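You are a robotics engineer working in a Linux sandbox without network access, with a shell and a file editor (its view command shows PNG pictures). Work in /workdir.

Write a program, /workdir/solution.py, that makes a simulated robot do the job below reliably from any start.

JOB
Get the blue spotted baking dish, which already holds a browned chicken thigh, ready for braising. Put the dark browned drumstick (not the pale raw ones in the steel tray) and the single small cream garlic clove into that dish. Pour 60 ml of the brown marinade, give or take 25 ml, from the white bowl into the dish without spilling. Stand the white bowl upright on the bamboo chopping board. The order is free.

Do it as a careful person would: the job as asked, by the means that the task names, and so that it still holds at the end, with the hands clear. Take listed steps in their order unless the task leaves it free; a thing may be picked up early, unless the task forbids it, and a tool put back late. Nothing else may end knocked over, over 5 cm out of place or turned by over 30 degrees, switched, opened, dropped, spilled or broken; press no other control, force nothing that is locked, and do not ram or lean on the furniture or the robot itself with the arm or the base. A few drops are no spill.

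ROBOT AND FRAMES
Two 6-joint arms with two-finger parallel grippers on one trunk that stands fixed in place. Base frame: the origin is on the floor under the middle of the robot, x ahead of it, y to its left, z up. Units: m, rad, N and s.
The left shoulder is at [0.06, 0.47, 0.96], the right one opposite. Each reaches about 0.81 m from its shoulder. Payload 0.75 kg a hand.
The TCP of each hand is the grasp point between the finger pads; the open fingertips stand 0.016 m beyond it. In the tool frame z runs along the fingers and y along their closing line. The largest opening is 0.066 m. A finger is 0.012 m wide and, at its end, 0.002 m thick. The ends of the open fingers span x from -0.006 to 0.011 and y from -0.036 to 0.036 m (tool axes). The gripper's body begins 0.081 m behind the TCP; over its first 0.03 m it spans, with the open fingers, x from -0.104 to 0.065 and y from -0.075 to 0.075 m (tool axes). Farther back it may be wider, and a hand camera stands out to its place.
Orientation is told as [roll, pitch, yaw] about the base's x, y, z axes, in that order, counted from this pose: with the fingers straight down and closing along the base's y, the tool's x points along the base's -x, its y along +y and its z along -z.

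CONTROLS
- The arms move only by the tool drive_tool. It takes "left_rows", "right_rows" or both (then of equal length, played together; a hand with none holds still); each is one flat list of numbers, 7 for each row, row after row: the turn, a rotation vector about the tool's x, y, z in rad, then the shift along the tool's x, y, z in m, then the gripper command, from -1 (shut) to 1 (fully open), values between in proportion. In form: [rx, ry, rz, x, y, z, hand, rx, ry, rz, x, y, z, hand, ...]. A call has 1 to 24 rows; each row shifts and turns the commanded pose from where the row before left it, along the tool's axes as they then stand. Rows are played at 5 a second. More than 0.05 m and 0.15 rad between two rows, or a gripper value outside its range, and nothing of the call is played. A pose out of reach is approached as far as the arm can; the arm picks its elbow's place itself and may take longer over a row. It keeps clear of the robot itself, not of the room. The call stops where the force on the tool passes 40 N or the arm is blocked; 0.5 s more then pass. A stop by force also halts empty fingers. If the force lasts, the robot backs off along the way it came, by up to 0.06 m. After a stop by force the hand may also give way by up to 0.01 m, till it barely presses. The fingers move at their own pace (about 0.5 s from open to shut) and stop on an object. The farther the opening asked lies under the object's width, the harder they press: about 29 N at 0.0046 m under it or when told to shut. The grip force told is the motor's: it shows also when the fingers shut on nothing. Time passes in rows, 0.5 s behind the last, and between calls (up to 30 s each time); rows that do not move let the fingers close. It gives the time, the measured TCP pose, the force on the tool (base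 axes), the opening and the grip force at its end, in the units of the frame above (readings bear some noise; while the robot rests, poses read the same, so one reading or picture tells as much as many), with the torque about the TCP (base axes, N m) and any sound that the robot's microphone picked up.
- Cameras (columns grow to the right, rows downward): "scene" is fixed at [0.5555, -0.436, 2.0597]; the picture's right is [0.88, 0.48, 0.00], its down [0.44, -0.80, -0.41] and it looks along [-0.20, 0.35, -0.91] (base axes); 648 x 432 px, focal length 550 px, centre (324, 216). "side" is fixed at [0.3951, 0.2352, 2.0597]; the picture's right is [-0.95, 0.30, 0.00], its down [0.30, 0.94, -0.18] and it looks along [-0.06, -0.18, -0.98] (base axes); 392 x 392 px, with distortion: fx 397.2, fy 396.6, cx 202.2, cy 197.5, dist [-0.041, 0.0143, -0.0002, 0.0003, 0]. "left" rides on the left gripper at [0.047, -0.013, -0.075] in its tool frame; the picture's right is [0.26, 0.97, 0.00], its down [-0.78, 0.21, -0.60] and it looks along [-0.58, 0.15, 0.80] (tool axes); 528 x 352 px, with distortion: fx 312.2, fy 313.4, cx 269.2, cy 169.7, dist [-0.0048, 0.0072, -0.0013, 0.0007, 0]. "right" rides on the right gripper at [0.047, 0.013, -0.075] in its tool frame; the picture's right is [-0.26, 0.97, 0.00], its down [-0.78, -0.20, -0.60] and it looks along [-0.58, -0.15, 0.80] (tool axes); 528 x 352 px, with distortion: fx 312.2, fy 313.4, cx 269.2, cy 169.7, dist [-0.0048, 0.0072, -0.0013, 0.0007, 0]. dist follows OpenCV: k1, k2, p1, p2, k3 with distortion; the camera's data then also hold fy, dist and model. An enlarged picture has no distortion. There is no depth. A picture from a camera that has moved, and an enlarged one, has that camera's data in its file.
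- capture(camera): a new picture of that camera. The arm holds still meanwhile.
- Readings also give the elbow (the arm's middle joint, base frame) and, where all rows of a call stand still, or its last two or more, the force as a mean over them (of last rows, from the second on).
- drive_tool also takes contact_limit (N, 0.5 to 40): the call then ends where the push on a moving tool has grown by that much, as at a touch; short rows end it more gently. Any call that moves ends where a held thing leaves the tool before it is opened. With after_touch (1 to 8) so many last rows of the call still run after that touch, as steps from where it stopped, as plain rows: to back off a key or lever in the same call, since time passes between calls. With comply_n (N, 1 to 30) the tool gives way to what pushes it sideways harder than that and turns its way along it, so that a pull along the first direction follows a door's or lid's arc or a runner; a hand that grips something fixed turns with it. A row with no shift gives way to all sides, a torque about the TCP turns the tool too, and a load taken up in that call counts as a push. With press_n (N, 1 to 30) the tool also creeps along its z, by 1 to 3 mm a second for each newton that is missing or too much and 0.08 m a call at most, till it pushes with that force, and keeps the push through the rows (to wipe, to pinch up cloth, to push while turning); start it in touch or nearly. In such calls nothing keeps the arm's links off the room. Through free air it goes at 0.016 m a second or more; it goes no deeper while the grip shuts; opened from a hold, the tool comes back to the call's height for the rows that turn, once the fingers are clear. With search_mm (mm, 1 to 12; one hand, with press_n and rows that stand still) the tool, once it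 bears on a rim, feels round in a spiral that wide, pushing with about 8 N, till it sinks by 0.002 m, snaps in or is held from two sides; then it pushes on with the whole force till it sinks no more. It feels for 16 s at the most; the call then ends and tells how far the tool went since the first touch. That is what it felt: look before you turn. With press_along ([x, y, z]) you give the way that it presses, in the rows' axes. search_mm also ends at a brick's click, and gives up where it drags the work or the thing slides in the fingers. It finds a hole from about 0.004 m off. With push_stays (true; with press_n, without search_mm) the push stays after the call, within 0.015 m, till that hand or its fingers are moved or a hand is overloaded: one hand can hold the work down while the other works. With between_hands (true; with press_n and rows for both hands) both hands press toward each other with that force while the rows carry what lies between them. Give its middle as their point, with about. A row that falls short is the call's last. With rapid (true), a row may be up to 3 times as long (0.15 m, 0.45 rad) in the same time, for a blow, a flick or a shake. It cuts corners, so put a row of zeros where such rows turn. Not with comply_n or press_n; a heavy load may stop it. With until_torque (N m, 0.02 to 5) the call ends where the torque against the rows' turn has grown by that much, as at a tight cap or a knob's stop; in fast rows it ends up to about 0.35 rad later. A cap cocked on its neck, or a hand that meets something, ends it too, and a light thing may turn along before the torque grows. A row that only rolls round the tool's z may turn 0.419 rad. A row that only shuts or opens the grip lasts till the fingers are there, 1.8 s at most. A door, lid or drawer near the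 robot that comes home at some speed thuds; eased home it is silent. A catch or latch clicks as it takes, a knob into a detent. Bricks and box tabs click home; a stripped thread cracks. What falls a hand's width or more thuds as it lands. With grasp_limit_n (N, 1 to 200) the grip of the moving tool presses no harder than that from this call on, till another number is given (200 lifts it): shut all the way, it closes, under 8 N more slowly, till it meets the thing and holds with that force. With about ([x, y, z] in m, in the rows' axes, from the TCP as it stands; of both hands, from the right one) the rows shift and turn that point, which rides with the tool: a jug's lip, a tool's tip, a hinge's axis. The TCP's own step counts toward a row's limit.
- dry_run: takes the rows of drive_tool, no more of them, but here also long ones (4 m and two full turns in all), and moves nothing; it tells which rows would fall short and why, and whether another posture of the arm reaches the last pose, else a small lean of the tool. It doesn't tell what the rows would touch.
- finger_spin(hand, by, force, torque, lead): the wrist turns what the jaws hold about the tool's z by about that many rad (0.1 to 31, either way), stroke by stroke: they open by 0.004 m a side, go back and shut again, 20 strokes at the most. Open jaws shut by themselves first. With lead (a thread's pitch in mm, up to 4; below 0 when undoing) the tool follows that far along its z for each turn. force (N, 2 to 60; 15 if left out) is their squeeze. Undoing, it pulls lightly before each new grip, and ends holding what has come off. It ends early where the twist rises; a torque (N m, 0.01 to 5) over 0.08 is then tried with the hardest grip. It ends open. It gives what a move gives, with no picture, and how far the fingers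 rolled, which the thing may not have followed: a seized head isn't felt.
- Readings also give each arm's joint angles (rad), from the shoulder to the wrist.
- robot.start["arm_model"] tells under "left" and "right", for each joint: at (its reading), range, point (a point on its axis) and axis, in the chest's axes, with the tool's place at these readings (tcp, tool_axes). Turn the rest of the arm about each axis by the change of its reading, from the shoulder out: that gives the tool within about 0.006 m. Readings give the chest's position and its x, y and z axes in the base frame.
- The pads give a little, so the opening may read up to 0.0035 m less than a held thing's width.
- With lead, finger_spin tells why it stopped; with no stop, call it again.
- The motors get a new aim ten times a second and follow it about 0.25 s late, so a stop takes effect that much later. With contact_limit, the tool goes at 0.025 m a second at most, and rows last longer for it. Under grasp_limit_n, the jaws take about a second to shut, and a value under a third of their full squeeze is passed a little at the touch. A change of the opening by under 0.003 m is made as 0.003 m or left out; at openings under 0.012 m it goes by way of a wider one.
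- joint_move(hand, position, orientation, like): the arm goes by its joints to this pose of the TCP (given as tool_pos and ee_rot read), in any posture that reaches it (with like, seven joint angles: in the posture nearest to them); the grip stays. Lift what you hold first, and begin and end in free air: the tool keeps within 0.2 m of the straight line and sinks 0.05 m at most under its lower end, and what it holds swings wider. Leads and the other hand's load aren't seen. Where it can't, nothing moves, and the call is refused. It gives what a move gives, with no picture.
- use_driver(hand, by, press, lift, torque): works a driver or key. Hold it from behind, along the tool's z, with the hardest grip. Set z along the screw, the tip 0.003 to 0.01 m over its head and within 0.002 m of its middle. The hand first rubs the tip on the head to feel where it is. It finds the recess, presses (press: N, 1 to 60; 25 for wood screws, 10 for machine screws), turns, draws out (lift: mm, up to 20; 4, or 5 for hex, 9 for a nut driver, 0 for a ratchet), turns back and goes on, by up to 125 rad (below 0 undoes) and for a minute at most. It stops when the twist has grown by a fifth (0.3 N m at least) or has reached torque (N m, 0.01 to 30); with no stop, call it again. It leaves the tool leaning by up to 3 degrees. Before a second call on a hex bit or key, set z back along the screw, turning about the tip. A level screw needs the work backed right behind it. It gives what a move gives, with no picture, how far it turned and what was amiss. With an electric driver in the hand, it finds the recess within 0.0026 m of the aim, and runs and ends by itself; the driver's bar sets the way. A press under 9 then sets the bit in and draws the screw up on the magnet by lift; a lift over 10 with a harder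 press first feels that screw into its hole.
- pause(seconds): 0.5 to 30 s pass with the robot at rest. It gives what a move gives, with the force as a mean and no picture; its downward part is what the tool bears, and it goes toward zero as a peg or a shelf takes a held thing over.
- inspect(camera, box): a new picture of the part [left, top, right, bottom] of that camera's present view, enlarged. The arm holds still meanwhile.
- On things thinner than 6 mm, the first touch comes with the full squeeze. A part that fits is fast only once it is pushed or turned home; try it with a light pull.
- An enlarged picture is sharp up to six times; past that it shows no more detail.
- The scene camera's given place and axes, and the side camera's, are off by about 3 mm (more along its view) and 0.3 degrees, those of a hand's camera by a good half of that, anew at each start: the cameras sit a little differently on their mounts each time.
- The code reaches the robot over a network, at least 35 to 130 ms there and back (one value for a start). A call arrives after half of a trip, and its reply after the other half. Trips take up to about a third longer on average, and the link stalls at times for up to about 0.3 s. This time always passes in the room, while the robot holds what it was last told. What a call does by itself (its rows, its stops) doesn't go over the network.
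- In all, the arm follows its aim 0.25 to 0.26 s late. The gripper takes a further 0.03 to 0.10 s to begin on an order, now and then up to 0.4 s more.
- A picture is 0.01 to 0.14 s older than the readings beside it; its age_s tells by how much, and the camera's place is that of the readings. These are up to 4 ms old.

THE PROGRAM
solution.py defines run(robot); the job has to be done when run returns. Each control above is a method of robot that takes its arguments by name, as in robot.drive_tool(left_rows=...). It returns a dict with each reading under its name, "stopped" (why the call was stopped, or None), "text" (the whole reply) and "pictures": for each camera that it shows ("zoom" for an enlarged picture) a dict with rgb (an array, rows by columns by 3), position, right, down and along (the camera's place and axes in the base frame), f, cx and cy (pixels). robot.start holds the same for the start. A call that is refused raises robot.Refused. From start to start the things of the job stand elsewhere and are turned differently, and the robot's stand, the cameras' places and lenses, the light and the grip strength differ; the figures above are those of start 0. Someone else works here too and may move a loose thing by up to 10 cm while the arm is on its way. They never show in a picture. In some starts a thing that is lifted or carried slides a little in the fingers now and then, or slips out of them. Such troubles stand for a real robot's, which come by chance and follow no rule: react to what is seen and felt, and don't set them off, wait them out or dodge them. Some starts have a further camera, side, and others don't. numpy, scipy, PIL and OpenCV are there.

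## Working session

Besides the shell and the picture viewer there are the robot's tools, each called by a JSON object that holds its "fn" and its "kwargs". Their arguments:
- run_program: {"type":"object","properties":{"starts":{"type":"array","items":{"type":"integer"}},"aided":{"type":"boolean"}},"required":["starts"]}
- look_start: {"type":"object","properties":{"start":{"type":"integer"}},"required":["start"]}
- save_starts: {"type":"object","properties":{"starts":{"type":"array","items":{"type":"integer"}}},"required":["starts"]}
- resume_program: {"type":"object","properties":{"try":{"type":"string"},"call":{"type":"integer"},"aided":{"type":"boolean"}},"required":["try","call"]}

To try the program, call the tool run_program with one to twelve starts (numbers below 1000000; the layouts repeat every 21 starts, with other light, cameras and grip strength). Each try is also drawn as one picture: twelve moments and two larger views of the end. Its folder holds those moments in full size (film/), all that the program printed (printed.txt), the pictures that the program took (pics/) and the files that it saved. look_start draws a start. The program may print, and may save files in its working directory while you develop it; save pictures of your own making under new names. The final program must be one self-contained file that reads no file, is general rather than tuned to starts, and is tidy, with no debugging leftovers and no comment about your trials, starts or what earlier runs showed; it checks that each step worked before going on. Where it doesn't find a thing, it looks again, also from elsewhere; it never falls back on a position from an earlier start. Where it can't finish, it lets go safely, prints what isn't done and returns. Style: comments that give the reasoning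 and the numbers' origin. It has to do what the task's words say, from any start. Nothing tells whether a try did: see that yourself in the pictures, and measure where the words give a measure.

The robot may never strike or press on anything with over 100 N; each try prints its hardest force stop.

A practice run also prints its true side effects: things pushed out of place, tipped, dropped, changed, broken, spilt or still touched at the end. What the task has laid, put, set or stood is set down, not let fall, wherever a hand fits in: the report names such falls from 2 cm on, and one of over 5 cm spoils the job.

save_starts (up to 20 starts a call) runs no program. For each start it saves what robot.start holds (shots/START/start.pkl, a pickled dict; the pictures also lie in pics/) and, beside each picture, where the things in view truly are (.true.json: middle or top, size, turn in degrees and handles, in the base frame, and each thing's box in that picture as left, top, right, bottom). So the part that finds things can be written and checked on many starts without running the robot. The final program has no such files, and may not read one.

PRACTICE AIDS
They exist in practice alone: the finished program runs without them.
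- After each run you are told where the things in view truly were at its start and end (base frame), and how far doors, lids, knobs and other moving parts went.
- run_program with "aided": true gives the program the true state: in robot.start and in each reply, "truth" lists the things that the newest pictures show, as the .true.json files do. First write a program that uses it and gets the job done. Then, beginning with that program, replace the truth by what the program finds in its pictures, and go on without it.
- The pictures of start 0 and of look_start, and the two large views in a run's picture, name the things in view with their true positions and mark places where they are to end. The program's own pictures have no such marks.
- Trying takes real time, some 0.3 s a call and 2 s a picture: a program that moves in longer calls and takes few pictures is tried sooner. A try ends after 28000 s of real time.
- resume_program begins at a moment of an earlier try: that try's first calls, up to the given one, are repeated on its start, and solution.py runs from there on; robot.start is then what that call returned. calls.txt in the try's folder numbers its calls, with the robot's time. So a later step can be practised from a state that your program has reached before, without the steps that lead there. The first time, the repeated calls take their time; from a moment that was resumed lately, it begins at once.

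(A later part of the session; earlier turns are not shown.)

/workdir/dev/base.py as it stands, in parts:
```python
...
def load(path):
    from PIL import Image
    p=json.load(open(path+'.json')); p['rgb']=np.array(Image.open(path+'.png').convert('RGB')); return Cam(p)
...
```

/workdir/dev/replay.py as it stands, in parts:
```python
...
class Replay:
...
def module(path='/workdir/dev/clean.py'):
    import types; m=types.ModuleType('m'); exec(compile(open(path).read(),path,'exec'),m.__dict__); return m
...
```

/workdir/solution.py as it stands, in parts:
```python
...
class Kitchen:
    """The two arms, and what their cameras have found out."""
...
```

```bash
cd /workdir; cat dev/parts/4_job.py
```

```text
# ---------------------------------------------------------------- knowing where things are

class Kitchen:
    """The two arms, and what their cameras have found out."""

    def __init__(self, robot):
        self.robot = robot
        self.left, self.right = Arm(robot, "left"), Arm(robot, "right")
        self.fixed_cameras = [name for name in ("side", "scene") if name in robot.start["pictures"]]
        self.sightings = []
        self.board = None

    def other(self, arm):
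        return self.right if arm is self.left else self.left

    # -- places to look from

    def go_to_view(self, arm, target, distance, elevation, sideways=0.0, azimuth=None, avoid=()):
        """Brings a hand camera to look at target, as nearly as asked as the arm can.

        The azimuth, from target to camera, counts from the arm's own shoulder unless
        it is given. The hand keeps clear of the other one, also at the poses in avoid.
        """
        if azimuth is None:
            azimuth = azimuth_of(arm.shoulder - target)
        other = self.other(arm)
        taken = np.vstack([other.body(pose) for pose in [other.pose, *avoid]])
        options = sorted((lower + 0.6 * abs(aside) + 3 * farther, lower, aside, farther)
                         for lower in np.arange(0, elevation - 0.6, 0.1)
                         for aside in (0, -0.3, 0.3, -0.6, 0.6, -1.0, 1.0) for farther in (0, 0.05, 0.12))
        for _, lower, aside, farther in options:
            eye = target + (distance + farther) * heading(azimuth + sideways + aside, elevation - lower)
            if np.linalg.norm(eye - arm.shoulder) > 0.7 or eye[2] < TRAVEL_Z + 0.03:
                continue
            poses = [arm.view_pose(target, eye, roll) for roll in np.arange(0, 2 * np.pi, 0.3)]
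            poses = [pose for pose in poses if arm.ease(pose) > 0 and apply(pose, HAND)[:, 2].min() > TRAVEL_Z
                     and np.linalg.norm(arm.body(pose)[:, None] - taken, axis=-1).min() > 0.11]
            if poses:
                # A straight forearm and an unspun hand leave the most room for what follows.
                try:
                    arm.swing(min(poses, key=lambda pose: np.abs(arm.posture_for(pose)[[3, 5]]).sum()))
                    return True
                except self.robot.Refused:
                    continue
        return False

    def park(self, arm):
        """Hand open and drawn back in front of its own shoulder."""
        arm.swing(pose_of(FINGERS_DOWN, arm.shoulder + [0.24, 0, 0.2]))
        if arm.command < 1:
            arm.grip(FULL_OPENING)

    # -- dish and bowl

    def place(self, vessel):
        """The centre of a vessel's rim where it was last seen standing."""
        picture, _, centre, _ = next(s for s in reversed(self.sightings) if s[1] is vessel)
        return apply(picture.pose, centre)

    def look_at_rim(self, arm, vessel, centre, normal=UP):
        """Finds a rim at or near centre: in an enlarged picture, else in the whole view."""
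        for target, half in ((centre, 0.06), (None, 0.25)):
            picture = arm.picture(target, vessel.radius + 0.045)
            rim = find_rim(picture, vessel, centre, normal, half)
            if rim:
                return picture, rim
        return picture, None

    def note(self, picture, vessel, rim):
        """Keeps the sight of a standing vessel, in the camera's frame, and refits the offsets."""
        local = np.linalg.inv(picture.pose)
        self.sightings.append((picture, vessel, apply(local, rim.centre), local[:3, :3] @ rim.normal))
        self.calibrate()

    def sight(self, arm, vessel, guess=None):
        """Looks at a standing vessel from where the arm is; the picture if it was there."""
        guess = self.place(vessel) if guess is None else guess
        picture, rim = self.look_at_rim(arm, vessel, at_height(guess, vessel.rim_z))
        if rim:
            self.note(picture, vessel, rim)
            return picture
        return None

    def calibrate(self):
        """Fits the joint offsets so that all rims come out level, at their height and in one place.

        The arm's joints are off by about 0.8 degrees and the wrist's by 3; a sight is good
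        to 3 mm and 0.7 degrees. The robust loss lets a vessel be moved between two sights.
        """
        usual = np.radians([0.8, 0.8, 0.8, 3, 3, 3] * 2)

        def misfits(x):
            self.left.offsets, self.right.offsets = (x * usual).reshape(2, 6)
            parts, before = [x], {}
            for picture, vessel, centre, normal in self.sightings:
                pose = picture.pose
                centre = apply(pose, centre)
                parts += [[(centre[2] - vessel.rim_z) / 0.003], pose[:2, :3] @ normal / 0.012,
                          (centre - before.get(vessel, centre))[:2] / 0.003]
                before[vessel] = centre
            return np.concatenate(parts)

        start = np.r_[self.left.offsets, self.right.offsets] / usual
        start = least_squares(misfits, start, loss="soft_l1", f_scale=1.5, ftol=1e-3).x
        misfits(least_squares(misfits, start, loss="cauchy", f_scale=2.0, ftol=1e-3).x)

    def hints(self, arm, vessel):
        """Places worth a look: the last sight, what the fixed cameras show, then all along the counter."""
        if any(sighting[1] is vessel for sighting in self.sightings):
            yield self.place(vessel)
        ahead = np.array([0.45, 0.0, vessel.rim_z])
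        for name in self.fixed_cameras:
            picture = Picture(self.robot.capture(camera=name)["pictures"][name])
            yield from rim_guesses(picture, vessel, ahead, 0.5, count=2)
        for inward in (0.2, 0.45, -0.05, 0.7):
            yield at_height(ahead, vessel.rim_z) + [0, arm.shoulder[1] * (1 - inward / 0.47), 0]

    def find(self, arm, vessel, distance=0.32):
        """Searches for a vessel and ends looking down on it; returns that picture."""
        for hint in self.hints(arm, vessel):
            for _ in range(2):
                picture = self.go_to_view(arm, hint, distance, 1.45) and self.sight(arm, vessel, hint)
                if not picture:
                    break
                if apart(self.place(vessel), hint) < 0.05:
                    return picture
                hint = self.place(vessel)
        raise Trouble(f"the {vessel.name} is nowhere to be seen")

    def survey(self):
        """Finds the dish and the board, and looks from enough sides to fit both arms' offsets."""
        self.park(self.left)
        self.find(self.right, DISH)
        pictures = [self.right.picture()]
        for sideways in (-0.9, 0.9):
            if self.go_to_view(self.right, self.place(DISH), 0.33, 1.0, sideways) and self.sight(self.right, DISH):
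                pictures.append(self.right.picture())
        tried = []
        for _ in range(5):
            self.board, corners = fit_board(pictures, self.place(DISH))
            corners = [corner for corner in corners if all(apart(corner, spot) > 0.05 for spot in tried)]
            if not corners:
                return
            tried.append(min(corners, key=lambda corner: apart(corner, self.right.shoulder)))
            if self.go_to_view(self.right, 0.7 * tried[-1] + 0.3 * self.board[:3, 3], 0.36, 1.4):
                pictures.append(self.right.picture())

    # -- food

    def support(self, point):
        """The height of what lies under a point."""
        if apart(point, self.place(DISH)) < DISH_INSIDE:
            return DISH_FLOOR_Z
        return BOARD_Z if board_margin(self.board, point).min() > 0 else COUNTER_Z

    def loose_piece(self, picture, food, near, half):
        """The food outside the dish: on the board, or with a telling colour just beside it."""
        pieces = find_pieces(picture, food, at_height(near, self.support(near) + food.half_height), half)
        pieces = [piece for piece in pieces if apart(piece.grasp, self.place(DISH)) > DISH.radius
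                  and board_margin(self.board, piece.grasp).min() > (-0.11 if piece.vivid else 0)]
        return max(pieces, default=None, key=lambda piece: (
            min(board_margin(self.board, piece.grasp).min(), 0), -apart(piece.grasp, near)))

    def food_hints(self, food, last):
        """Places worth a look: the last one, what the fixed cameras show, then all over the board."""
        if last is not None:
            yield last
        for name in self.fixed_cameras:
            picture = Picture(self.robot.capture(camera=name)["pictures"][name])
            piece = self.loose_piece(picture, food, self.board[:3, 3], 0.33)
            if piece:
                yield piece.grasp
        spots = [apply(self.board, np.r_[BOARD_HALF * [x, y], 0]) for x in (-0.8, 0, 0.8) for y in (-0.6, 0.6)]
        yield from sorted(spots, key=lambda spot: apart(spot, self.right.shoulder))

    def find_food(self, food, last):
        """Searches for a food with the right hand's camera, and measures it from above."""
        for hint in self.food_hints(food, last):
            for _ in range(3):
                if not self.go_to_view(self.right, hint, 0.26, 1.5):
                    break
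                piece = self.loose_piece(self.right.picture(), food, hint, 0.19)
                if not piece:
                    break
                if apart(piece.grasp, hint) < 0.04 and self.support(hint) == self.support(piece.grasp):
                    return piece
                hint = piece.grasp
        return None


# ---------------------------------------------------------------- food into the dish

def best_spots(view, room, piece, shoulder):
    """Turns and places in the dish, first those that leave the piece and the fingers most room.

    A finger thickens to about 0.014 m where it passes the dish's wall or the meat.
    """
    outline = piece.outline - piece.grasp
    across = np.cross(UP, piece.axis)
    half_width = np.abs(outline[np.abs(outline @ piece.axis) < 0.01] @ across).max()
    fingers = [side * across * (half_width + 0.014) + along * piece.axis
               for side in (-1, 1) for along in (-0.01, 0.01)]
    footprint = np.vstack([outline, fingers, [np.zeros(3)]])
    spots = view.points[::2, ::2][room[::2, ::2] > 0]
    if not len(spots):
        raise Trouble("there is no room in the dish")
    options = []
    for yaw in np.arange(-1.6, 1.61, 0.1):
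        clearance = view.lookup(room, spots[:, None] + footprint @ about_z(yaw).T).min(1)
        # Room beyond 0.012 m is worth little, and a turn of 1 rad costs as much as 0.004 m.
        # Farther than 0.58 m from the shoulder the hand has to lean.
        merit = (np.minimum(clearance, 0.012) + 0.1 * clearance - 0.004 * abs(yaw)
                 - 0.2 * np.maximum(apart(spots, shoulder) - 0.58, 0))
        options.append((merit.max(), yaw, spots[merit.argmax()]))
    return [option[1:] for option in sorted(options, key=lambda option: -option[0])]


def carried(pose, food):
    """The pose raised to carrying height, with room over the dish for the food to tip in the fingers."""
    return pose_of(pose[:3, :3], at_height(pose[:3, 3], MEAT_TOP_Z + 0.025 + 1.5 * food.half_height))


def plan_transfer(arm, food, piece, support, spots):
    """The poses that take the piece and set it down: across its length, as upright as the reach allows."""
    leans = sorted(((along, aside) for along in np.arange(-0.56, 0.57, 0.07) for aside in (0, -0.12, 0.12, -0.25, 0.25)),
                   key=lambda lean: abs(lean[0]) + 3 * abs(lean[1]))
    for yaw, spot in spots:
        for along, aside in leans:
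            for flip in (0, np.pi):
                rotation = (about_z(azimuth_of(piece.axis) + flip) @ about_y(-along)
                            @ turn([aside, 0, 0]) @ FINGERS_DOWN)
                # The fingertips must not go under the support by more than the soft joints give.
                tips = (np.array([[0, y, FINGERTIP] for y in (-0.025, 0.025)]) @ rotation.T)[:, 2].min()
                height = max(food.half_height - 0.002, -tips - 0.001)
                take = pose_of(rotation, at_height(piece.grasp, support + height))
                put = pose_of(about_z(yaw) @ rotation, at_height(spot, DISH_FLOOR_Z + height + 0.002))
                if apply(put, HAND[:-2])[:, 2].min() > MEAT_TOP_Z and all(
                        arm.ease(pose) > 0.05 and arm.ease(carried(pose, food)) > -0.05 for pose in (take, put)):
                    return take, put
    raise Trouble(f"the {food.name} is out of reach")


def take_food(kitchen, food, piece, take):
    """Checks from close by that the piece still lies there, and grips it. True if it is held."""
    arm = kitchen.right
    # Back along the camera's line of sight, the piece shows between the fingers.
    close = take @ pose_of(np.eye(3), [0.035, 0, -0.085])
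    close = shifted(close, UP * max(0, MEAT_TOP_Z + 0.012 - apply(close, HAND)[:, 2].min()))
    arm.swing(shifted(close, UP * max(0, TRAVEL_Z - apply(close, HAND)[:, 2].min())))
    arm.reach(close, within=0.003)
    again = kitchen.loose_piece(arm.picture(), food, piece.grasp, 0.1)
    print("close", again and again.grasp - piece.grasp)
    if not again or apart(again.grasp, piece.grasp) > 0.01 + 0.7 * food.half_height:
        return False
    # This look is slanted along the piece and may cut off its near end, so it is trusted only across.
    across = unit(at_height(take[:3, 1], 0))
    take = shifted(take, across * ((again.grasp - piece.grasp) @ across))
    if food is GARLIC:
        arm.grip(0.04)
    arm.reach(take @ pose_of(np.eye(3), [0, 0, -food.half_height - 0.025]), speed=0.06)
    arm.glide(take, speed=0.03, free=False)
    print("at", arm.pose[:3, 3] - take[:3, 3])
    arm.grip(0)
    print("width", arm.width)
    return holds(arm, food)


def holds(arm, food):
    return arm.command < 0 and food.widths[0] < arm.width < food.widths[1]


def release(arm):
    """Opens by 5 mm a side, which clears the thing but not its neighbours, and draws back."""
    arm.grip(arm.width + 0.012)
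    arm.glide(arm.pose @ pose_of(np.eye(3), [0, 0, -0.055]), speed=0.05)


def carry_food(kitchen, food, put, dish):
    """Carries what is held just over the rim and the meat, and sets it down."""
    arm = kitchen.right
    arm.glide(carried(arm.pose, food), speed=0.06)
    kitchen.left.picture(arm.pose[:3, 3], 0.13)
    for _ in range(3):
        if not holds(arm, food):
            return
        arm.reach(carried(put, food), within=0.004)
        moved = at_height(kitchen.place(DISH) - dish, 0) if kitchen.sight(kitchen.left, DISH) else np.zeros(3)
        print("dish moved", moved, "width", arm.width)
        if np.linalg.norm(moved) < 0.008:
            break
        put, dish = shifted(put, moved), dish + moved
    if holds(arm, food):
        arm.glide(put, speed=0.04, free=False)
        print("put", put[:3, 3], arm.pose[:3, 3] - put[:3, 3], arm.width)
        release(arm)


def lies_in_dish(kitchen, food, picture, before):
    """Whether the dish shows the food: garlic by its colour, the drumstick by the room it takes."""
    dish = kitchen.place(DISH)
    if food is GARLIC:
        pieces = find_pieces(picture, food, at_height(dish, DISH_FLOOR_Z + food.half_height), 0.12)
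        return any(apart(piece.grasp, dish) < DISH_INSIDE for piece in pieces)
    view, room = room_in_dish(picture, dish)
    return ((before > 0).sum() - (room > 0).sum()) * view.cell ** 2 > food.area / 2


def put_in_dish(kitchen, food):
    """Moves one food into the dish; whatever goes wrong, it looks anew and tries again."""
    arm, last = kitchen.right, None
    picture = kitchen.find(arm, DISH)
    _, before = room_in_dish(picture, kitchen.place(DISH))
    kitchen.go_to_view(kitchen.left, kitchen.place(DISH), 0.42, 0.9)
    for _ in range(6):
        kitchen.sight(kitchen.left, DISH)
        dish = apply(picture.pose, next(s[2] for s in kitchen.sightings if s[0] is picture))
        piece = kitchen.find_food(food, last)
        if piece is None:
            raise Trouble(f"the {food.name} is nowhere to be seen")
        last = piece.grasp
        take, put = plan_transfer(arm, food, piece, kitchen.support(last),
                                  best_spots(*room_in_dish(picture, dish), piece, arm.shoulder))
        print(food.name, last, piece.axis, "take", arm.posture_for(take), "put", put[:3, 3] - dish, arm.posture_for(put))
        taken = False
        try:
            taken = take_food(kitchen, food, piece, take)
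            if taken:
                carry_food(kitchen, food, put, dish)
        except Trouble as trouble:
            print(trouble)
        let_go_of_food(kitchen, food)
        if taken:
            picture = kitchen.find(arm, DISH)
            if lies_in_dish(kitchen, food, picture, before):
                return
    raise Trouble(f"the {food.name} could not be brought into the dish")


def let_go_of_food(kitchen, food):
    """Sets down what the right hand may still hold, and leaves it open and high."""
    arm = kitchen.right
    if arm.command == -1 and holds(arm, food):
        tcp = arm.pose[:3, 3]
        height = kitchen.support(tcp) + max(food.half_height, FINGERTIP)
        arm.glide(shifted(arm.pose, UP * min(0, height - tcp[2])), speed=0.04, free=False)
    if arm.command == -1:
        release(arm)
    arm.rise()
    if arm.command < 1:
        arm.grip(FULL_OPENING)
```

```bash
cd /workdir; cat dev/parts/5_bowl.py; cat dev/ed.py dev/replay.py dev/trace.py dev/t10.py
```

```text
# ---------------------------------------------------------------- the bowl

def rim_grip():
    """The tool's pose on the bowl's rim, in a frame at the rim's centre with y toward the grip.

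    The pads lie flat on the wall 13 degrees below the sphere's equator. The fingers lean
    55 degrees along the rim, which leaves the wrist the range that the pour needs.
    """
    below, lean = np.radians([13, 55])
    outward = np.array([0, np.cos(below), -np.sin(below)])
    along = turn(-lean * outward) @ [0, -np.sin(below), -np.cos(below)]
    return pose_of(np.c_[np.cross(outward, along), outward, along],
                   BOWL_CENTRE * UP + BOWL.radius * outward + 0.005 * along)


class Bowl:
    """The bowl in the left hand, watched by the right hand's camera."""

    # The way out of the grip, in the bowl's frame: up, and back along the fingers.
    WAY_OUT = np.array([-0.5, 0.22, 0.97])
    # Height of the rim's centre over the dish: tilted, the foot hangs 0.08 m lower.
    POUR_Z = MEAT_TOP_Z + 0.08 + 0.012
    # This far over the board, the foot clears the dish's rim.
    HOVER = DISH.rim_z - BOARD_Z + 0.014

    def __init__(self, kitchen):
        self.kitchen, self.arm, self.eye = kitchen, kitchen.left, kitchen.right
        self.in_hand = np.linalg.inv(rim_grip())
        self.held = False
        self.origin = None
        self.poured = 0.0

    @property
    def pose(self):
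        return self.arm.pose @ self.in_hand

    def tool_for(self, pose):
        return pose @ np.linalg.inv(self.in_hand)

    def level(self, centre=None):
        """The bowl's present pose made level, at another place if that is given."""
        pose = self.pose
        return pose_of(align(pose[:3, 2], UP) @ pose[:3, :3], pose[:3, 3] if centre is None else centre)

    def move(self, pose, speed=0.08, rate=0.25, free=True):
        self.arm.glide(self.tool_for(pose), speed, rate, self.in_hand[:3, 3], free)

    def look(self):
        """Sees how the bowl really hangs in the fingers; gives the picture and the rim, or None."""
        pose = self.pose
        picture, rim = self.kitchen.look_at_rim(self.eye, BOWL, pose[:3, 3], pose[:3, 2])
        if rim is None:
            print("   bowl not seen")
            return None
        print("   bowl", rim.centre, np.degrees(rim.normal[:2]).round(1), round(rim.quality, 2), "off", rim.centre - pose[:3, 3], np.degrees(angle_between(pose[:3, 2], rim.normal)).round(1), "w", self.arm.width, "V", measure_volume(picture, rim))
        return picture, rim

    def correct(self):
        """Takes over what a look shows. True if the bowl was seen."""
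        seen = self.look()
        if seen:
            pose, rim = self.pose, seen[1]
            true = pose_of(align(pose[:3, 2], rim.normal) @ pose[:3, :3], rim.centre)
            self.in_hand = np.linalg.inv(self.arm.pose) @ true
        return bool(seen)

    def bring_to(self, pose, within=0.005):
        """Moves the bowl to a pose, by sight. True if it is seen there."""
        for _ in range(4):
            self.move(pose)
            if not self.correct():
                return False
            if np.linalg.norm(self.pose[:3, 3] - pose[:3, 3]) < within \
                    and angle_between(self.pose[:3, 2], pose[:3, 2]) < 8 * within:
                break
        return True

    def volume(self):
        for _ in range(2):
            seen = self.look()
            volume = measure_volume(*seen) if seen else None
            if volume is not None:
                return volume
        return None

    def easiest_yaw(self, centre, lifts):
        """The turn about the upright at which the arm holds the bowl best, at these heights over centre."""
        ahead = azimuth_of(centre - self.arm.shoulder)

        def merit(yaw):
            ease = min(self.arm.ease(self.tool_for(pose_of(about_z(yaw), centre + lift * UP))) for lift in lifts)
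            return min(ease, 0.25) - 0.1 * abs(yaw - ahead)

        return max(ahead + np.arange(-0.9, 0.91, 0.1), key=merit)

    # -- taking it

    def take(self):
        """Pinches the rim and lifts the bowl a little; looks anew if it has moved or isn't held."""
        kitchen, arm = self.kitchen, self.arm
        kitchen.park(self.eye)
        for attempt in range(5):
            kitchen.find(arm, BOWL, 0.28)
            for sideways in (-0.9, 0.9) if attempt == 0 else ():
                if kitchen.go_to_view(arm, kitchen.place(BOWL), 0.28, 1.0, sideways):
                    kitchen.sight(arm, BOWL)
            try:
                if self.try_to_take():
                    return
            except Trouble as trouble:
                print(trouble)
            self.let_go()
            kitchen.park(self.eye)
        raise Trouble("the bowl could not be taken")

    def try_to_take(self):
        kitchen, arm = self.kitchen, self.arm
        self.in_hand = np.linalg.inv(rim_grip())
        centre = at_height(kitchen.place(BOWL), BOWL.rim_z)
        yaw = about_z(self.easiest_yaw(centre, (0, 0.16)))

        def hand_at(out):
            return shifted(self.tool_for(pose_of(yaw, centre)), yaw @ self.WAY_OUT * out)

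        high = shifted(hand_at(0.04), 0.1 * UP)
        arm.swing(high)
        arm.grip(0.05)
        kitchen.go_to_view(self.eye, centre, 0.34, 0.95, avoid=[hand_at(0)])
        # The fingers stop 0.02 m over the rim for a last look at it.
        for out in (0.14, 0.04):
            if out < 0.1:
                arm.reach(hand_at(out))
            if not kitchen.sight(self.eye, BOWL) or apart(kitchen.place(BOWL), centre) > 0.015:
                return False
            print("bowl offset", kitchen.place(BOWL) - centre)
        arm.reach(hand_at(0), within=0.002, speed=0.03)
        arm.grip(0)
        print("pinch", arm.width)
        # The wall is 0.004 m thick, and its curve adds to the reading.
        if not 0.002 < arm.width < 0.016:
            return False
        self.held, self.origin = True, pose_of(yaw, centre)
        self.correct()
        self.move(shifted(self.origin, 0.025 * UP), speed=0.02)
        seen = self.correct()
        if seen and self.pose[2, 3] > BOWL.rim_z + 0.008 and angle_between(self.pose[:3, 2], UP) < 0.4:
            return True
        self.lower_onto(self.origin)
        return False

    # -- pouring

    def plan_pour(self, dish, steepest):
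        """A function from tilt to the bowl's pose over the dish, and the way that it pours.

        The marinade clings to the outer wall and falls from under the bowl's middle,
        so that goes over the middle of the dish and not the lip.
        """
        def plan(yaw, lip):
            way = heading(yaw + lip)
            centre = at_height(dish - 0.012 * way, self.POUR_Z)
            return lambda tilt: pose_of(turn(np.cross(UP, way) * tilt) @ about_z(yaw), centre)

        def merit(option):
            tools = [self.tool_for(plan(*option)(tilt)) for tilt in np.linspace(0, steepest, 4)]
            clearance = min(apply(tool, HAND)[:, 2].min() for tool in tools) - MEAT_TOP_Z
            return min(min(map(self.arm.ease, tools)), 0.3, 10 * clearance) - 0.1 * abs(option[1] + 2.27)

        # A lip 130 degrees round from the fingers' way is well off them and faces the watching arm.
        ahead = azimuth_of(dish - self.arm.shoulder)
        best = max(((yaw, lip) for yaw in ahead + np.arange(-0.2, 1.21, 0.1)
                    for lip in (-2.27, -2.0, -2.5, -1.75)), key=merit)
        print("pour plan", best[0] - ahead, best[1], merit(best))
        if merit(best) < -0.1:
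            raise Trouble("the dish is out of reach for pouring")
        return plan(*best), sum(best)

    def go_over_dish(self):
        """Sets up the camera and carries the level bowl over the dish; gives the pour's poses."""
        kitchen = self.kitchen
        self.move(self.level())
        for _ in range(4):
            dish = kitchen.place(DISH)
            tilted, way = self.plan_pour(dish, 1.1)
            # From in front of the lip the camera sees the marinade's edge at every tilt.
            kitchen.go_to_view(self.eye, tilted(0)[:3, 3] - 0.04 * UP, 0.32, 0.9, azimuth=way + 0.25,
                               avoid=[self.tool_for(tilted(tilt)) for tilt in (0, 0.5, 1.0)])
            if not kitchen.sight(self.eye, DISH):
                kitchen.find(self.eye, DISH)
            elif apart(kitchen.place(DISH), dish) < 0.01:
                self.move(self.level(at_height(self.pose[:3, 3], self.POUR_Z)), speed=0.05)
                if self.bring_to(tilted(0)):
                    kitchen.sight(self.eye, DISH)
                    if apart(kitchen.place(DISH), dish) < 0.01:
                        return tilted
        raise Trouble("the bowl could not be brought over the dish")

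    def pour_some(self, tilted, start, amount):
        """Tilts on in small steps till amount has left the bowl, and tilts back.

        A degree of tilt is worth about 8 ml, and the flow lags it by some seconds.
        """
        tilt = brimming_tilt(start) - 0.08
        steepest = brimming_tilt(max(start - amount - POUR_TOLERANCE, 0)) + 0.12
        try:
            if not self.bring_to(tilted(tilt)):
                return
            # Tilted, the surface reads a little lower than at rest, so like is compared with like.
            before = now = self.volume()
            flow = 0.0
            while now is not None and before - now + 0.7 * flow < amount - 4 and tilt < steepest:
                if flow < 5:
                    tilt += 0.025
                    self.move(tilted(tilt))
                else:
                    self.arm.wait(0.6)
                last, now = now, self.volume()
                flow = 0.0 if now is None else max(last - now, 0.0)
                print("tilt", np.degrees(tilt).round(1), now and before - now)
            self.move(tilted(tilt - 0.25), rate=0.6)
        finally:
            self.move(tilted(0))
            # The last drops fall while the bowl is still over the dish.
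            self.arm.wait(2.5)

    def pour(self):
        """Pours, measures what is left in the level bowl, and adds more if it was too little."""
        full = None
        for _ in range(4):
            tilted = self.go_over_dish()
            self.arm.wait(1.0)
            start = self.volume()
            if start is None:
                continue
            full = full or start
            self.poured = full - start
            if self.poured < POUR_ML - POUR_TOLERANCE / 2:
                self.pour_some(tilted, start, POUR_ML - self.poured)
                self.bring_to(tilted(0))
                left = self.volume()
                self.poured = self.poured if left is None else full - left
            print("poured", self.poured, "of", full)
            if self.poured >= POUR_ML - POUR_TOLERANCE / 2:
                break
        if abs(self.poured - POUR_ML) > POUR_TOLERANCE:
            raise Trouble(f"{self.poured:.0f} ml were seen to leave the bowl")

    # -- standing it on the board

    def plan_stand(self):
        """The pose on the board, within reach, that keeps the bowl farthest from the dish and the edges.

        The foot must stay inside the groove, 0.03 m from the short edges; behind the long
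        edges there are tall things, so there the whole bowl stays over the board.
        """
        board, dish = self.kitchen.board, self.kitchen.place(DISH)
        grid = np.stack(np.meshgrid(*(np.arange(-half, half, 0.004) for half in BOARD_HALF), [BOWL_HEIGHT]), -1)
        spots = apply(board, grid.reshape(-1, 3))
        # At the height of the dish's rim the bowl's radius is 0.068 m.
        room = np.minimum((board_margin(board, spots) - [BOWL_FOOT + 0.03, BOWL_OUTSIDE]).min(1),
                          apart(spots, dish) - (DISH.radius + DISH.edge + 0.068))
        room[apart(spots, self.arm.shoulder) > 0.74] = -1
        for index in np.argsort(-room)[:300:3]:
            pose = pose_of(about_z(self.easiest_yaw(spots[index], (0, self.HOVER))), spots[index])
            if room[index] > -0.004 and all(
                    self.arm.ease(self.tool_for(shifted(pose, lift * UP))) > 0 for lift in (0, self.HOVER)):
                print("stand", spots[index] - dish, room[index], azimuth_of(pose[:3, 0]), self.arm.posture_for(self.tool_for(pose)))
                return pose
        raise Trouble("there is no room for the bowl on the board")

    def stand_on_board(self):
        kitchen = self.kitchen
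        self.move(self.level(at_height(self.pose[:3, 3], self.POUR_Z)), speed=0.05)
        stand = self.plan_stand()
        self.move(shifted(stand, self.HOVER * UP))
        dish = kitchen.place(DISH)
        kitchen.sight(self.eye, DISH)
        if apart(kitchen.place(DISH), dish) > 0.005:
            stand = self.plan_stand()
        kitchen.go_to_view(self.eye, stand[:3, 3] + 0.01 * UP, 0.32, 1.1, avoid=[self.tool_for(stand)])
        self.bring_to(shifted(stand, self.HOVER * UP))
        self.bring_to(shifted(stand, 0.015 * UP), within=0.003)
        self.lower_onto(stand)
        self.let_go()
        _, rim = kitchen.look_at_rim(self.eye, BOWL, stand[:3, 3])
        print("stood", rim, stand[:3, 3])
        if not rim or angle_between(rim.normal, UP) > 0.1 or abs(rim.centre[2] - stand[2, 3]) > 0.01 \
                or board_margin(kitchen.board, rim.centre).min() < BOWL_FOOT:
            raise Trouble("the bowl is not seen standing upright on the board")

    def lower_onto(self, pose):
        """Sets the bowl down. The soft arm is sent 4 mm too deep, and deeper while the bowl still sinks."""
        height = np.inf
        for deeper in (0.004, 0.008, 0.012, 0.016):
            self.move(shifted(pose, -deeper * UP), speed=0.02, free=False)
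            seen = self.look()
            if not seen or seen[1].centre[2] > height - 0.0012:
                break
            height = seen[1].centre[2]
        self.held = False

    def let_go(self):
        """Opens the fingers and draws them off the rim."""
        arm = self.arm
        if apply(arm.pose, HAND)[:, 2].min() < MEAT_TOP_Z + 0.03:
            arm.grip(0.04)
            arm.glide(shifted(arm.pose, self.level()[:3, :3] @ self.WAY_OUT * 0.05), speed=0.04)
        arm.rise()
        arm.grip(FULL_OPENING)


def run(robot):
    kitchen = Kitchen(robot)
    kitchen.survey()
    print("board", kitchen.board[:3, 3] - kitchen.place(DISH), azimuth_of(kitchen.board[:3, 0]), kitchen.place(DISH))
    put_in_dish(kitchen, DRUMSTICK)
    put_in_dish(kitchen, GARLIC)
    bowl = Bowl(kitchen)
    bowl.take()
    bowl.pour()
    bowl.stand_on_board()
    kitchen.park(kitchen.left)
    kitchen.find(kitchen.right, DISH)
    kitchen.park(kitchen.right)
def sub(fn,a,b):
    fn='/workdir/dev/parts/'+fn; s=open(fn).read(); assert s.count(a)==1,(fn,a,s.count(a)); open(fn,'w').write(s.replace(a,b))
def between(fn,a,b,new):
    fn='/workdir/dev/parts/'+fn; s=open(fn).read(); i=s.index(a); j=s.index(b,i) if b else len(s); open(fn,'w').write(s[:i]+new+s[j:])
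import sys,pickle,json,glob,os
import numpy as np
np.set_printoptions(precision=4,suppress=True,linewidth=200)
class Refused(Exception): pass
class End(BaseException): pass
class Replay:
    Refused=Refused
    def __init__(s,run):
        s.start,s.rec=pickle.load(open(f'/workdir/runs/{run}/rec.pkl','rb')); s.i=0; s.log=[]
    def __getattr__(s,name):
        def call(**k):
            if s.i>=len(s.rec) or s.rec[s.i][0]!=name: raise End(f'diverged at {s.i}')
            r=s.rec[s.i][2]; s.i+=1; s.log.append(0)
            if isinstance(r,str): raise Refused(r)
            return r
        return call
def module(path='/workdir/dev/clean.py'):
    import types; m=types.ModuleType('m'); exec(compile(open(path).read(),path,'exec'),m.__dict__); return m
def pictures(m,run):
    """kitchen + all hand pictures of a run, by call number"""
    r=Replay(run); k=m.Kitchen(r); P={}
    for i,(n,kw,rep) in enumerate(r.rec):
        if n in('capture','inspect') and not isinstance(rep,str):
            cam=kw['camera']; d=rep['pictures']['zoom' if n=='inspect' else cam]
            P[i+1]=m.Picture(d,getattr(k,cam,None) if cam in('left','right') else None)
    return k,P
from replay import *
m=module(); run,side,a,b=sys.argv[1],sys.argv[2],int(sys.argv[3]),int(sys.argv[4])
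r=Replay(run); k=m.Kitchen(r); A=getattr(k,side); cmd=A.pose.copy()
for i,(n,kw,rep) in enumerate(r.rec):
    if isinstance(rep,str): continue
    mine=False
    if n=='joint_move' and kw['hand']==side:
        cmd=m.pose_of(m.Rotation.from_euler('xyz',kw['orientation']).as_matrix()@m.FINGERS_DOWN,kw['position']); mine=True; nr=0
    if n=='drive_tool' and side+'_rows' in kw:
        rows=np.reshape(kw[side+'_rows'],(-1,7)); nr=len(rows); mine=True
        for row in rows: cmd=cmd@m.pose_of(m.turn(row[:3]),row[3:6])
    if mine and a<=i+1<=b:
        A.take(rep); c=A.posture_for(cmd)
        print(i+1,n[:5],nr,rep['time'],'p',A.pose[:3,3],'c',A.angles.round(2),'lag',(A.angles-c).round(3),'w',A.width,rep[side+'_finger_force'],'F',rep[side+'_contact_force'],rep['stopped'] or '')
from replay import *
m=module(); run='010_start0'; k,P=pictures(m,run); r=Replay(run)
k.right.offsets=np.radians([-.1,0,.2,.7,-1.5,2.2]); k.left.offsets=np.radians([0,0,.2,.1,-.7,.4]); G=m.rim_grip()
for i,(n,kw,rep) in enumerate(r.rec):
    if not isinstance(rep,str) and 'left_width' in rep: k.left.take(rep)
    if i+1 in P and i+1>=85 and P[i+1].arm is k.right:
        nom=k.left.pose@np.linalg.inv(G); best=None
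        for tx in np.arange(-.5,.51,.25):
            for ty in np.arange(-.5,.51,.25):
                T=m.turned(nom,m.turn([tx,ty,0]),k.left.pose[:3,3]); rim=m.fit_rim(P[i+1],m.BOWL,T[:3,3],T[:3,2])
                if best is None or rim.quality>best.quality: best=rim
        c=m.apply(np.linalg.inv(nom),best.centre); nn=nom[:3,:3].T@best.normal
        tcp=G[:3,3]-c
        print(i+1,'q%.2f'%best.quality,best.centre,np.degrees(np.arcsin(best.normal[:2])).round(1),'| in nominal frame',c,np.degrees(np.arcsin(nn[:2])).round(1),'tcp depth %.4f r %.4f'%(-tcp@nn,np.linalg.norm(tcp-.0035*nn)),k.left.width,m.measure_volume(P[i+1],best))
```

View /workdir/dev/m1.png

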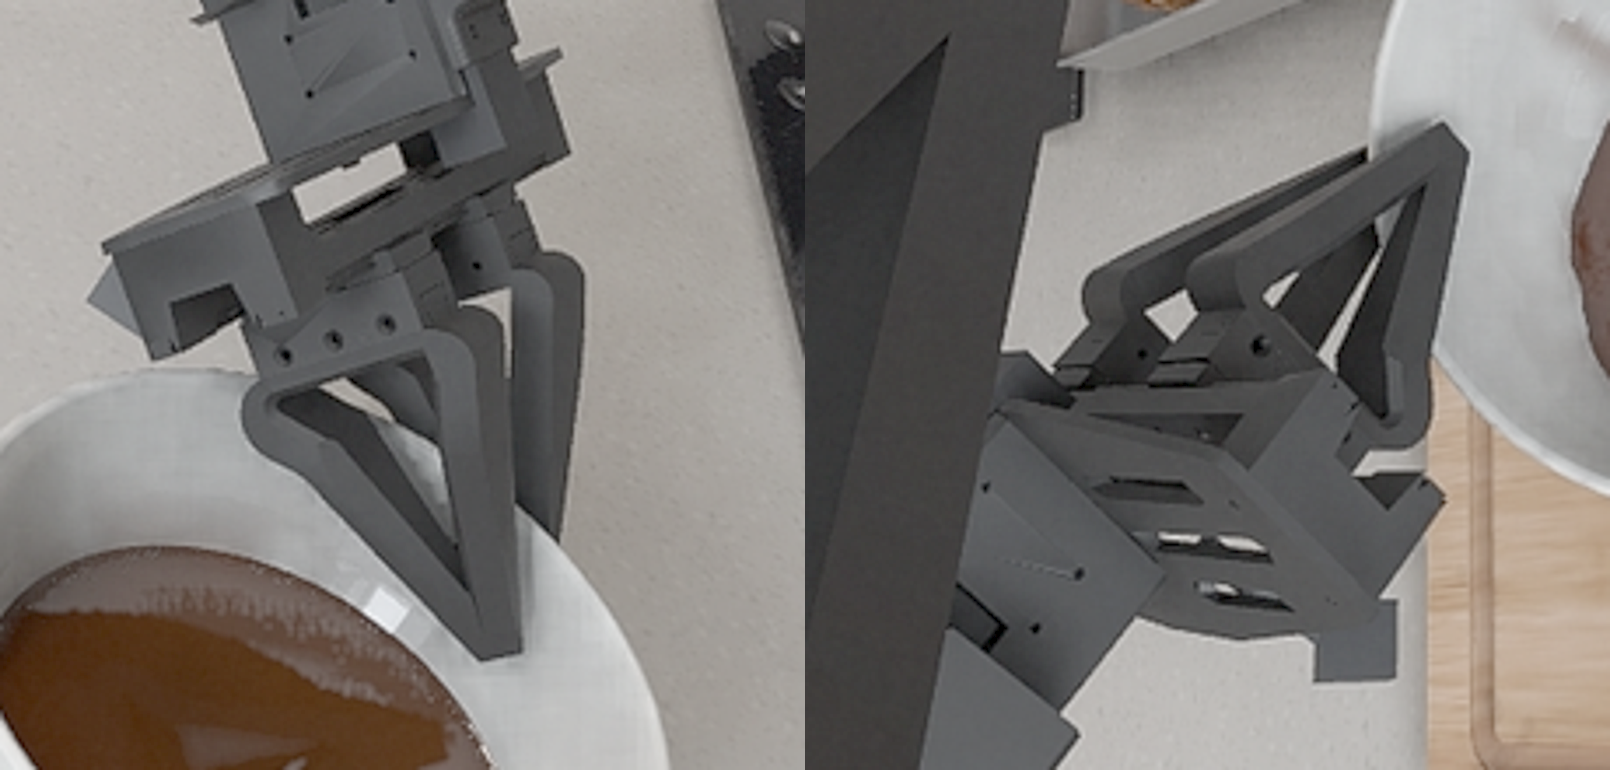

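```bash
cd /workdir; cat runs/010_start0/log.txt | tail -40; ls runs/008_start4 runs/007_start5 runs/007_start18 runs/006_start10; cd dev; python3 t10.py; python3 trace.py 010_start0 left 70 130
```

```text
at [ 0.0014 -0.0006  0.0008]
width 0.0118
   #63 sight left dish q0.78 raw [0.4557 0.0026 0.9593] [0.  0.1] fit [0.4557 0.0027 0.9592] [0. 0.] off [ 0.1  0.2  0.2  0.1 -0.7  0.7]
dish moved [-0.0001  0.0006  0.    ] width 0.0118
put [ 0.3838 -0.0099  0.9406] [0.0004 0.0023 0.002 ] 0.0118
   #70 sight right dish q0.97 raw [0.456  0.003  0.9595] [-0.   0.4] fit [0.4563 0.0032 0.9594] [-0.   0.3] off [-0.3 -0.1  0.5  0.8 -1.6  2.2]
   #74 sight left bowl q0.98 raw [0.4108 0.3458 0.9664] [1.6 2.9] fit [0.4115 0.3454 0.9662] [1.5 2.5] off [-0.2  0.1  0.2  0.4 -1.2  0. ]
   #76 sight left bowl q0.71 raw [0.4126 0.3448 0.9647] [-1.2 -0.4] fit [0.4082 0.3452 0.966 ] [-0.5 -0.1] off [ 0.1  0.1  0.1  0.2 -0.4  0.6]
   #78 sight left bowl q0.81 raw [0.4105 0.3435 0.9707] [ 0.6 -0.2] fit [0.4109 0.343  0.9703] [ 0.5 -0.1] off [ 0.   0.   0.2  0.1 -0.7  0.4]
   #82 sight right bowl q0.95 raw [0.4131 0.3429 0.9664] [0.6 0.2] fit [0.4114 0.3439 0.9676] [0.5 0.1] off [-0.2 -0.1  0.4  0.9 -1.5  2. ]
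bowl offset [ 0.0005  0.0009 -0.0004]
   #85 sight right bowl q0.90 raw [0.4115 0.344  0.9673] [0.4 0.2] fit [0.4115 0.3443 0.9677] [0.4 0.1] off [-0.2 -0.1  0.3  0.9 -1.4  1.9]
bowl offset [ 0.0006  0.0013 -0.0003]
pinch 0.0143
   bowl [0.4091 0.3516 0.9704] [1.5 3.7] 0.74 off [-0.0005  0.0092  0.0035] 3.9 w 0.0143 V 148.59112807418572
   bowl [0.4076 0.3446 0.9842] [ 1.1 -0.3] 0.77 off [0.0001 0.0005 0.0003] 1.2 w 0.0139 V 165.08382847693323
pour plan 0.7 -2.0 0.27299999999999996
   #93 sight right dish q0.86 raw [ 0.4551 -0.0015  0.9572] [-0.1  0.4] fit [0.4562 0.     0.9585] [-0.2  0.2] off [-0.1 -0.   0.2  0.7 -1.5  2.2]
   bowl [ 0.4737 -0.0061  1.0605] [ -2.  -10.6] 0.5 off [ 0.0057 -0.0252  0.0015] 11.4 w 0.013 V 104.98099102495615
   bowl [0.4813 0.0289 1.0259] [-12.8  -1.3] 0.85 off [ 0.0119  0.0096 -0.0248] 14.1 w 0.0121 V 159.31526635116288
   bowl [0.4526 0.0083 1.0525] [1.3 0.5] 0.82 off [-0.0018 -0.0005  0.0015] 0.4 w 0.0121 V 133.92603542522042
   bowl [0.4622 0.0142 1.058 ] [-0.4 -0.8] 0.77 off [-0.      0.     -0.0004] 0.1 w 0.0121 V 162.29901827535537
   #105 sight right dish q0.45 raw [ 0.4412 -0.1162  0.9592] [-1.2 -0.1] fit [ 0.4406 -0.1163  0.9589] [-1.1 -0.1] off [-0.1 -0.   0.2  0.9 -1.5  2.1]
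pour plan 0.7 -2.27 -0.15807028331682582
Traceback (most recent call last):
  File "solution.py", line 1420, in run
    try: _run(spy)
         ~~~~^^^^^
  File "solution.py", line 1388, in run
    bowl.pour()
    ~~~~~~~~~^^
  File "solution.py", line 1298, in pour
    tilted = self.go_over_dish()
  File "solution.py", line 1252, in go_over_dish
    tilted, way = self.plan_pour(dish, 1.1)
                  ~~~~~~~~~~~~~~^^^^^^^^^^^
  File "solution.py", line 1243, in plan_pour
    raise Trouble("the dish is out of reach for pouring")
<run_path>.Trouble: the dish is out of reach for pouring
calls 105 time 125.8 cpu 3.39045953
runs/006_start10:
calls.txt
film
film.png
log.txt
pics
printed.txt
solution.py

runs/007_start18:
calls.txt
err.pkl
film
film.png
log.pkl
log.txt
pics
printed.txt
solution.py

runs/007_start5:
calls.txt
err.pkl
film
film.png
log.pkl
log.txt
pics
printed.txt
solution.py

runs/008_start4:
calls.txt
film
film.png
log.txt
pics
printed.txt
solution.py
85 q0.27 [0.4249 0.3705 1.0254] [19.6 15.3] | in nominal frame [0.0176 0.0211 0.0198] [ 9.  23.8] tcp depth 0.0143 r 0.0629 0.0499 None
88 q0.76 [0.4088 0.3518 0.9693] [1.5 3.9] | in nominal frame [-0.0058  0.0076  0.0024] [-1.  4.] tcp depth 0.0138 r 0.0667 0.0143 148.81519832101105
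90 q0.78 [0.4074 0.3449 0.9831] [ 1.1 -0.1] | in nominal frame [-0.0059  0.0081  0.0025] [-1.   5.2] tcp depth 0.0126 r 0.0662 0.0139 165.08753806663142
93 q0.77 [0.4054 0.3287 0.9999] [ 7.  29.7] | in nominal frame [ 0.0034 -0.0054  0.0229] [-10.6  34.8] tcp depth -0.0121 r 0.0844 0.0139 None
96 q0.91 [0.4849 0.0078 1.0298] [-14.7 -16.2] | in nominal frame [ 0.0143 -0.002  -0.0243] [-13.6 -13.9] tcp depth 0.0067 r 0.0738 0.013 148.3499033331958
97 q0.89 [0.4851 0.0073 1.0308] [-13.5 -16.3] | in nominal frame [ 0.0145 -0.0024 -0.0233] [-12.3 -13.8] tcp depth 0.0078 r 0.0742 0.013 143.0449212923514
99 q0.87 [0.4812 0.029  1.0254] [-12.9  -1.3] | in nominal frame [ 0.0161 -0.0014 -0.0161] [-15.8  -8.5] tcp depth 0.0069 r 0.0730 0.0121 159.1670912038597
101 q0.82 [0.4524 0.0083 1.0521] [1.3 0.6] | in nominal frame [ 0.0141 -0.0024 -0.0151] [-15.7  -8. ] tcp depth 0.0080 r 0.0737 0.0121 133.81703129246443
103 q0.78 [0.4621 0.0143 1.0576] [-0.5 -0.8] | in nominal frame [ 0.0142 -0.0022 -0.0155] [-15.8  -8.2] tcp depth 0.0076 r 0.0735 0.0121 162.1002914163116
104 q0.80 [0.4622 0.0143 1.0578] [-0.3 -0.8] | in nominal frame [ 0.0143 -0.0022 -0.0153] [-15.7  -8.2] tcp depth 0.0079 r 0.0736 0.0121 160.80028608124633
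105 q0.86 [0.4623 0.0139 1.059 ] [-0.3 -0.7] | in nominal frame [ 0.0141 -0.0027 -0.0142] [-15.6  -8. ] tcp depth 0.0089 r 0.0741 0.0121 162.1572280853848
73 joint 0 90.2 p [0.3831 0.3422 1.149 ] c [-0.02  0.3   1.13 -0.73  1.99 -1.06] lag [-0.006  0.035 -0.003  0.007 -0.007  0.004] w 0.066 0.1 F [18.4, -1.5, 5.6] 
75 joint 0 92.8 p [0.3743 0.4607 1.1109] c [-0.08  0.24  1.18  0.08  2.01  1.11] lag [ 0.004  0.033 -0.    -0.008 -0.005 -0.008] w 0.066 0.1 F [17.0, -0.6, 6.8] 
77 joint 0 95.1 p [0.3049 0.2906 1.1128] c [-0.59  0.22  1.2  -0.07  2.03 -0.77] lag [ 0.002  0.032 -0.002  0.005 -0.003  0.003] w 0.066 0.2 F [14.2, -8.6, 6.5] 
79 joint 0 97.4 p [0.4372 0.4174 1.0893] c [ 0.22 -0.11  1.89 -0.97  0.94  1.08] lag [-0.006  0.028 -0.005  0.018  0.006 -0.011] w 0.066 0.0 F [13.6, 2.7, 4.7] 
80 drive 3 98.7 p [0.4372 0.4176 1.0896] c [ 0.22 -0.11  1.89 -0.97  0.94  1.09] lag [-0.004  0.026 -0.002  0.011  0.004 -0.007] w 0.0499 0.1 F [11.9, 3.2, 3.0] 
83 drive 5 102.8 p [0.4392 0.4185 0.9956] c [ 0.22  0.02  2.12 -1.28  0.78  1.53] lag [ 0.001  0.    -0.01   0.02   0.011 -0.019] w 0.0499 0.0 F [1.1, 0.6, 7.1] 
84 drive 2 103.8 p [0.4387 0.4177 0.9921] c [ 0.22  0.02  2.13 -1.3   0.76  1.55] lag [ 0.003  0.001 -0.003  0.004  0.003 -0.001] w 0.0499 0.0 F [-0.9, 2.3, 4.8] 
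86 drive 8 106.2 p [0.4503 0.3984 0.9538] c [ 0.14  0.14  2.15 -1.48  0.68  1.74] lag [ 0.001 -0.001 -0.001  0.008  0.002 -0.007] w 0.0499 0.1 F [1.5, 3.2, 6.6] 
87 drive 3 107.8 p [0.4501 0.3981 0.9534] c [ 0.14  0.14  2.15 -1.48  0.68  1.74] lag [ 0.001  0.    -0.001  0.008  0.003 -0.005] w 0.0143 28.9 F [-3.1, -1.5, 5.0] 
89 drive 7 109.9 p [0.4492 0.3913 0.9716] c [ 0.09  0.07  2.12 -1.33  0.61  1.6 ] lag [0.002 0.039 0.02  0.002 0.001 0.026] w 0.0139 29.1 F [1.3, 2.3, -15.0] 
91 drive 2 111.0 p [0.449  0.393  0.9716] c [ 0.09  0.07  2.14 -1.37  0.61  1.67] lag [-0.001  0.038 -0.     0.017  0.002  0.011] w 0.0139 29.2 F [16.1, 0.5, -6.5] 
94 drive 8 116.4 p [0.4473 0.3932 1.0479] c [ 0.1  -0.06  1.98 -1.02  0.75  1.22] lag [0.    0.038 0.016 0.012 0.001 0.022] w 0.0139 28.4 F [2.9, -1.3, -15.2] 
95 drive 22 121.4 p [0.4857 0.0815 1.0449] c [-0.92  0.51  1.28  0.85  0.74 -1.33] lag [0.015 0.004 0.011 0.002 0.009 0.015] w 0.013 28.9 F [-10.0, 21.0, -2.5] 
98 drive 4 123.1 p [0.4799 0.1029 1.02  ] c [-0.86  0.43  1.48  0.87  0.52 -1.52] lag [ 0.01   0.054 -0.008 -0.015  0.024  0.024] w 0.0121 28.8 F [14.9, -14.2, -2.7] 
100 drive 5 124.8 p [0.4526 0.0822 1.0433] c [-0.86  0.44  1.28  0.33  0.76 -1.08] lag [-0.001  0.01   0.025  0.003  0.001  0.006] w 0.0121 29.1 F [-11.8, 13.9, -11.1] 
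102 drive 2 125.8 p [0.4622 0.0883 1.0509] c [-0.85  0.44  1.26  0.36  0.77 -1.07] lag [-0.002  0.015  0.02  -0.006  0.006  0.011] w 0.0121 28.8 F [-12.8, 14.1, -9.4] 
```

```bash
cd /workdir; cat runs/010_start4/log.txt | cut -c1-220 | head -40; for r in 006_start10 007_start5 007_start18 008_start4; do echo == $r; grep -n -i "lean\|below\|depth" runs/$r/solution.py | tail -8 | cut -c1-200; done; cd dev; python3 -c "
from replay import *
m=module(); r=Replay('010_start0'); k=m.Kitchen(r); print(k.left.lengths,k.left.limits,k.left.shoulder)
import glob,json,collections
c=collections.Counter()
for s in range(21):
    d=json.load(open(glob.glob(f'/workdir/shots/{s}/**/*scene*.true.json',recursive=True)[0]))
    if s==0: print(str(d)[:900])
"
```

```text
   #4 sight right dish q0.93 raw [ 0.4388 -0.0952  0.9682] [ 2.5 -2.3] fit [ 0.4551 -0.1079  0.9599] [0.1 0. ] off [-0.   0.4  0.2 -2.6 -0.5 -1.7]
   #7 sight right dish q1.00 raw [ 0.4542 -0.1087  0.9598] [0.4 0.1] fit [ 0.4562 -0.1087  0.9598] [0.2 0. ] off [-0.   0.4  0.3 -2.8 -0.9 -1.6]
   #10 sight right dish q0.89 raw [ 0.4604 -0.1123  0.9589] [0.1 0.3] fit [ 0.4589 -0.1126  0.959 ] [0.1 0.3] off [ 0.   0.3  0.5 -2.7 -0.8 -1.7]
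board [ 0.064 -0.028 -0.041] 1.53 [ 0.4589 -0.1126  0.959 ]
   #17 sight right dish q0.90 raw [ 0.4557 -0.1081  0.9595] [0.3 0.7] fit [ 0.4565 -0.1064  0.9595] [0.2 0.5] off [-0.   0.3  0.5 -2.5 -1.1 -1.9]
   #19 sight left dish q0.53 raw [ 0.4433 -0.0726  0.9396] [-2.5 -2.1] fit [ 0.4404 -0.0889  0.9574] [-0.4  0.9] off [-0.1 -0.2 -0.5 -2.6 -2.5 -2.1]
drumstick [ 0.5914 -0.275   0.94  ] [-0.8075 -0.5898  0.    ] take [ 0.3055  0.7021  1.115   0.1632  0.9306 -0.3968] put [ 0.044  -0.024  -0.0127] [ 0.7084  0.6419  1.1838 -0.0404  0.8975  0.096 ]
close [ 0.0004 -0.001   0.    ]
at [-0.      0.0012  0.0005]
width 0.0183
   #36 sight left dish q0.92 raw [ 0.4491 -0.0982  0.9522] [ 2.6 -1.3] fit [ 0.4586 -0.1074  0.9563] [ 0.5 -0.4] off [-0.3  0.1 -0.2 -2.9 -3.3  0.7]
Traceback (most recent call last):
  File "solution.py", line 1420, in run
    try: _run(spy)
         ~~~~^^^^^
  File "solution.py", line 1384, in run
    put_in_dish(kitchen, DRUMSTICK)
    ~~~~~~~~~~~^^^^^^^^^^^^^^^^^^^^
  File "solution.py", line 1037, in put_in_dish
    take, put = plan_transfer(arm, food, piece, kitchen.support(last),
                ~~~~~~~~~~~~~^^^^^^^^^^^^^^^^^^^^^^^^^^^^^^^^^^^^^^^^^
  File "solution.py", line 956, in plan_transfer
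    raise Trouble(f"the {food.name} is out of reach")
<run_path>.Trouble: the drumstick is out of reach
calls 40 time 43.0 cpu 1.874760217
== 006_start10
== 007_start5
== 007_start18
== 008_start4
[0.3059 0.2999 0.1997] [[-3.0545  3.0542]
 [-1.619   1.4179]
 [-0.1614  2.9104]
 [-3.0536  3.055 ]
 [-1.8328  2.199 ]
 [-3.0549  3.0538]] [0.06   0.47   0.9601]
{'time_s': 0.0, 'things': [{'name': 'browned chicken drumstick', 'centre': [0.58, -0.191, 0.94], 'size': [0.101, 0.123, 0.044], 'yaw': -90.0, 'tilt': 0, 'foot_top_z': [0.918, 0.962], 'box': [360, 334, 428, 365]}, {'name': 'spotted baking dish', 'centre': [0.45, 0.0, 0.939], 'size': [0.284, 0.244, 0.041], 'yaw': -105.0, 'tilt': 0, 'foot_top_z': [0.918, 0.959], 'handles': [[0.416, -0.132, 0.946], [0.484, 0.132, 0.946]], 'box': [324, 189, 437, 297]}, {'name': 'garlic clove', 'centre': [0.42, -0.2, 0.924], 'size': [0.033, 0.014, 0.013], 'yaw': -90.0, 'tilt': 2, 'foot_top_z': [0.918, 0.931], 'box': [320, 309, 329, 324]}, {'name': 'marinade bowl', 'centre': [0.407, 0.343, 0.934], 'size': [0.15, 0.148, 0.068], 'yaw': 171.0, 'tilt': 0, 'foot_top_z': [0.9, 0.968], 'box': [398, 85, 461, 142]}, {'name': 'chopping board', 'top': [0.51, -0.03, 0.918], 'size': [0.4, 0.3], 'yaw': -90.0}, {'name': 'kitc
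```

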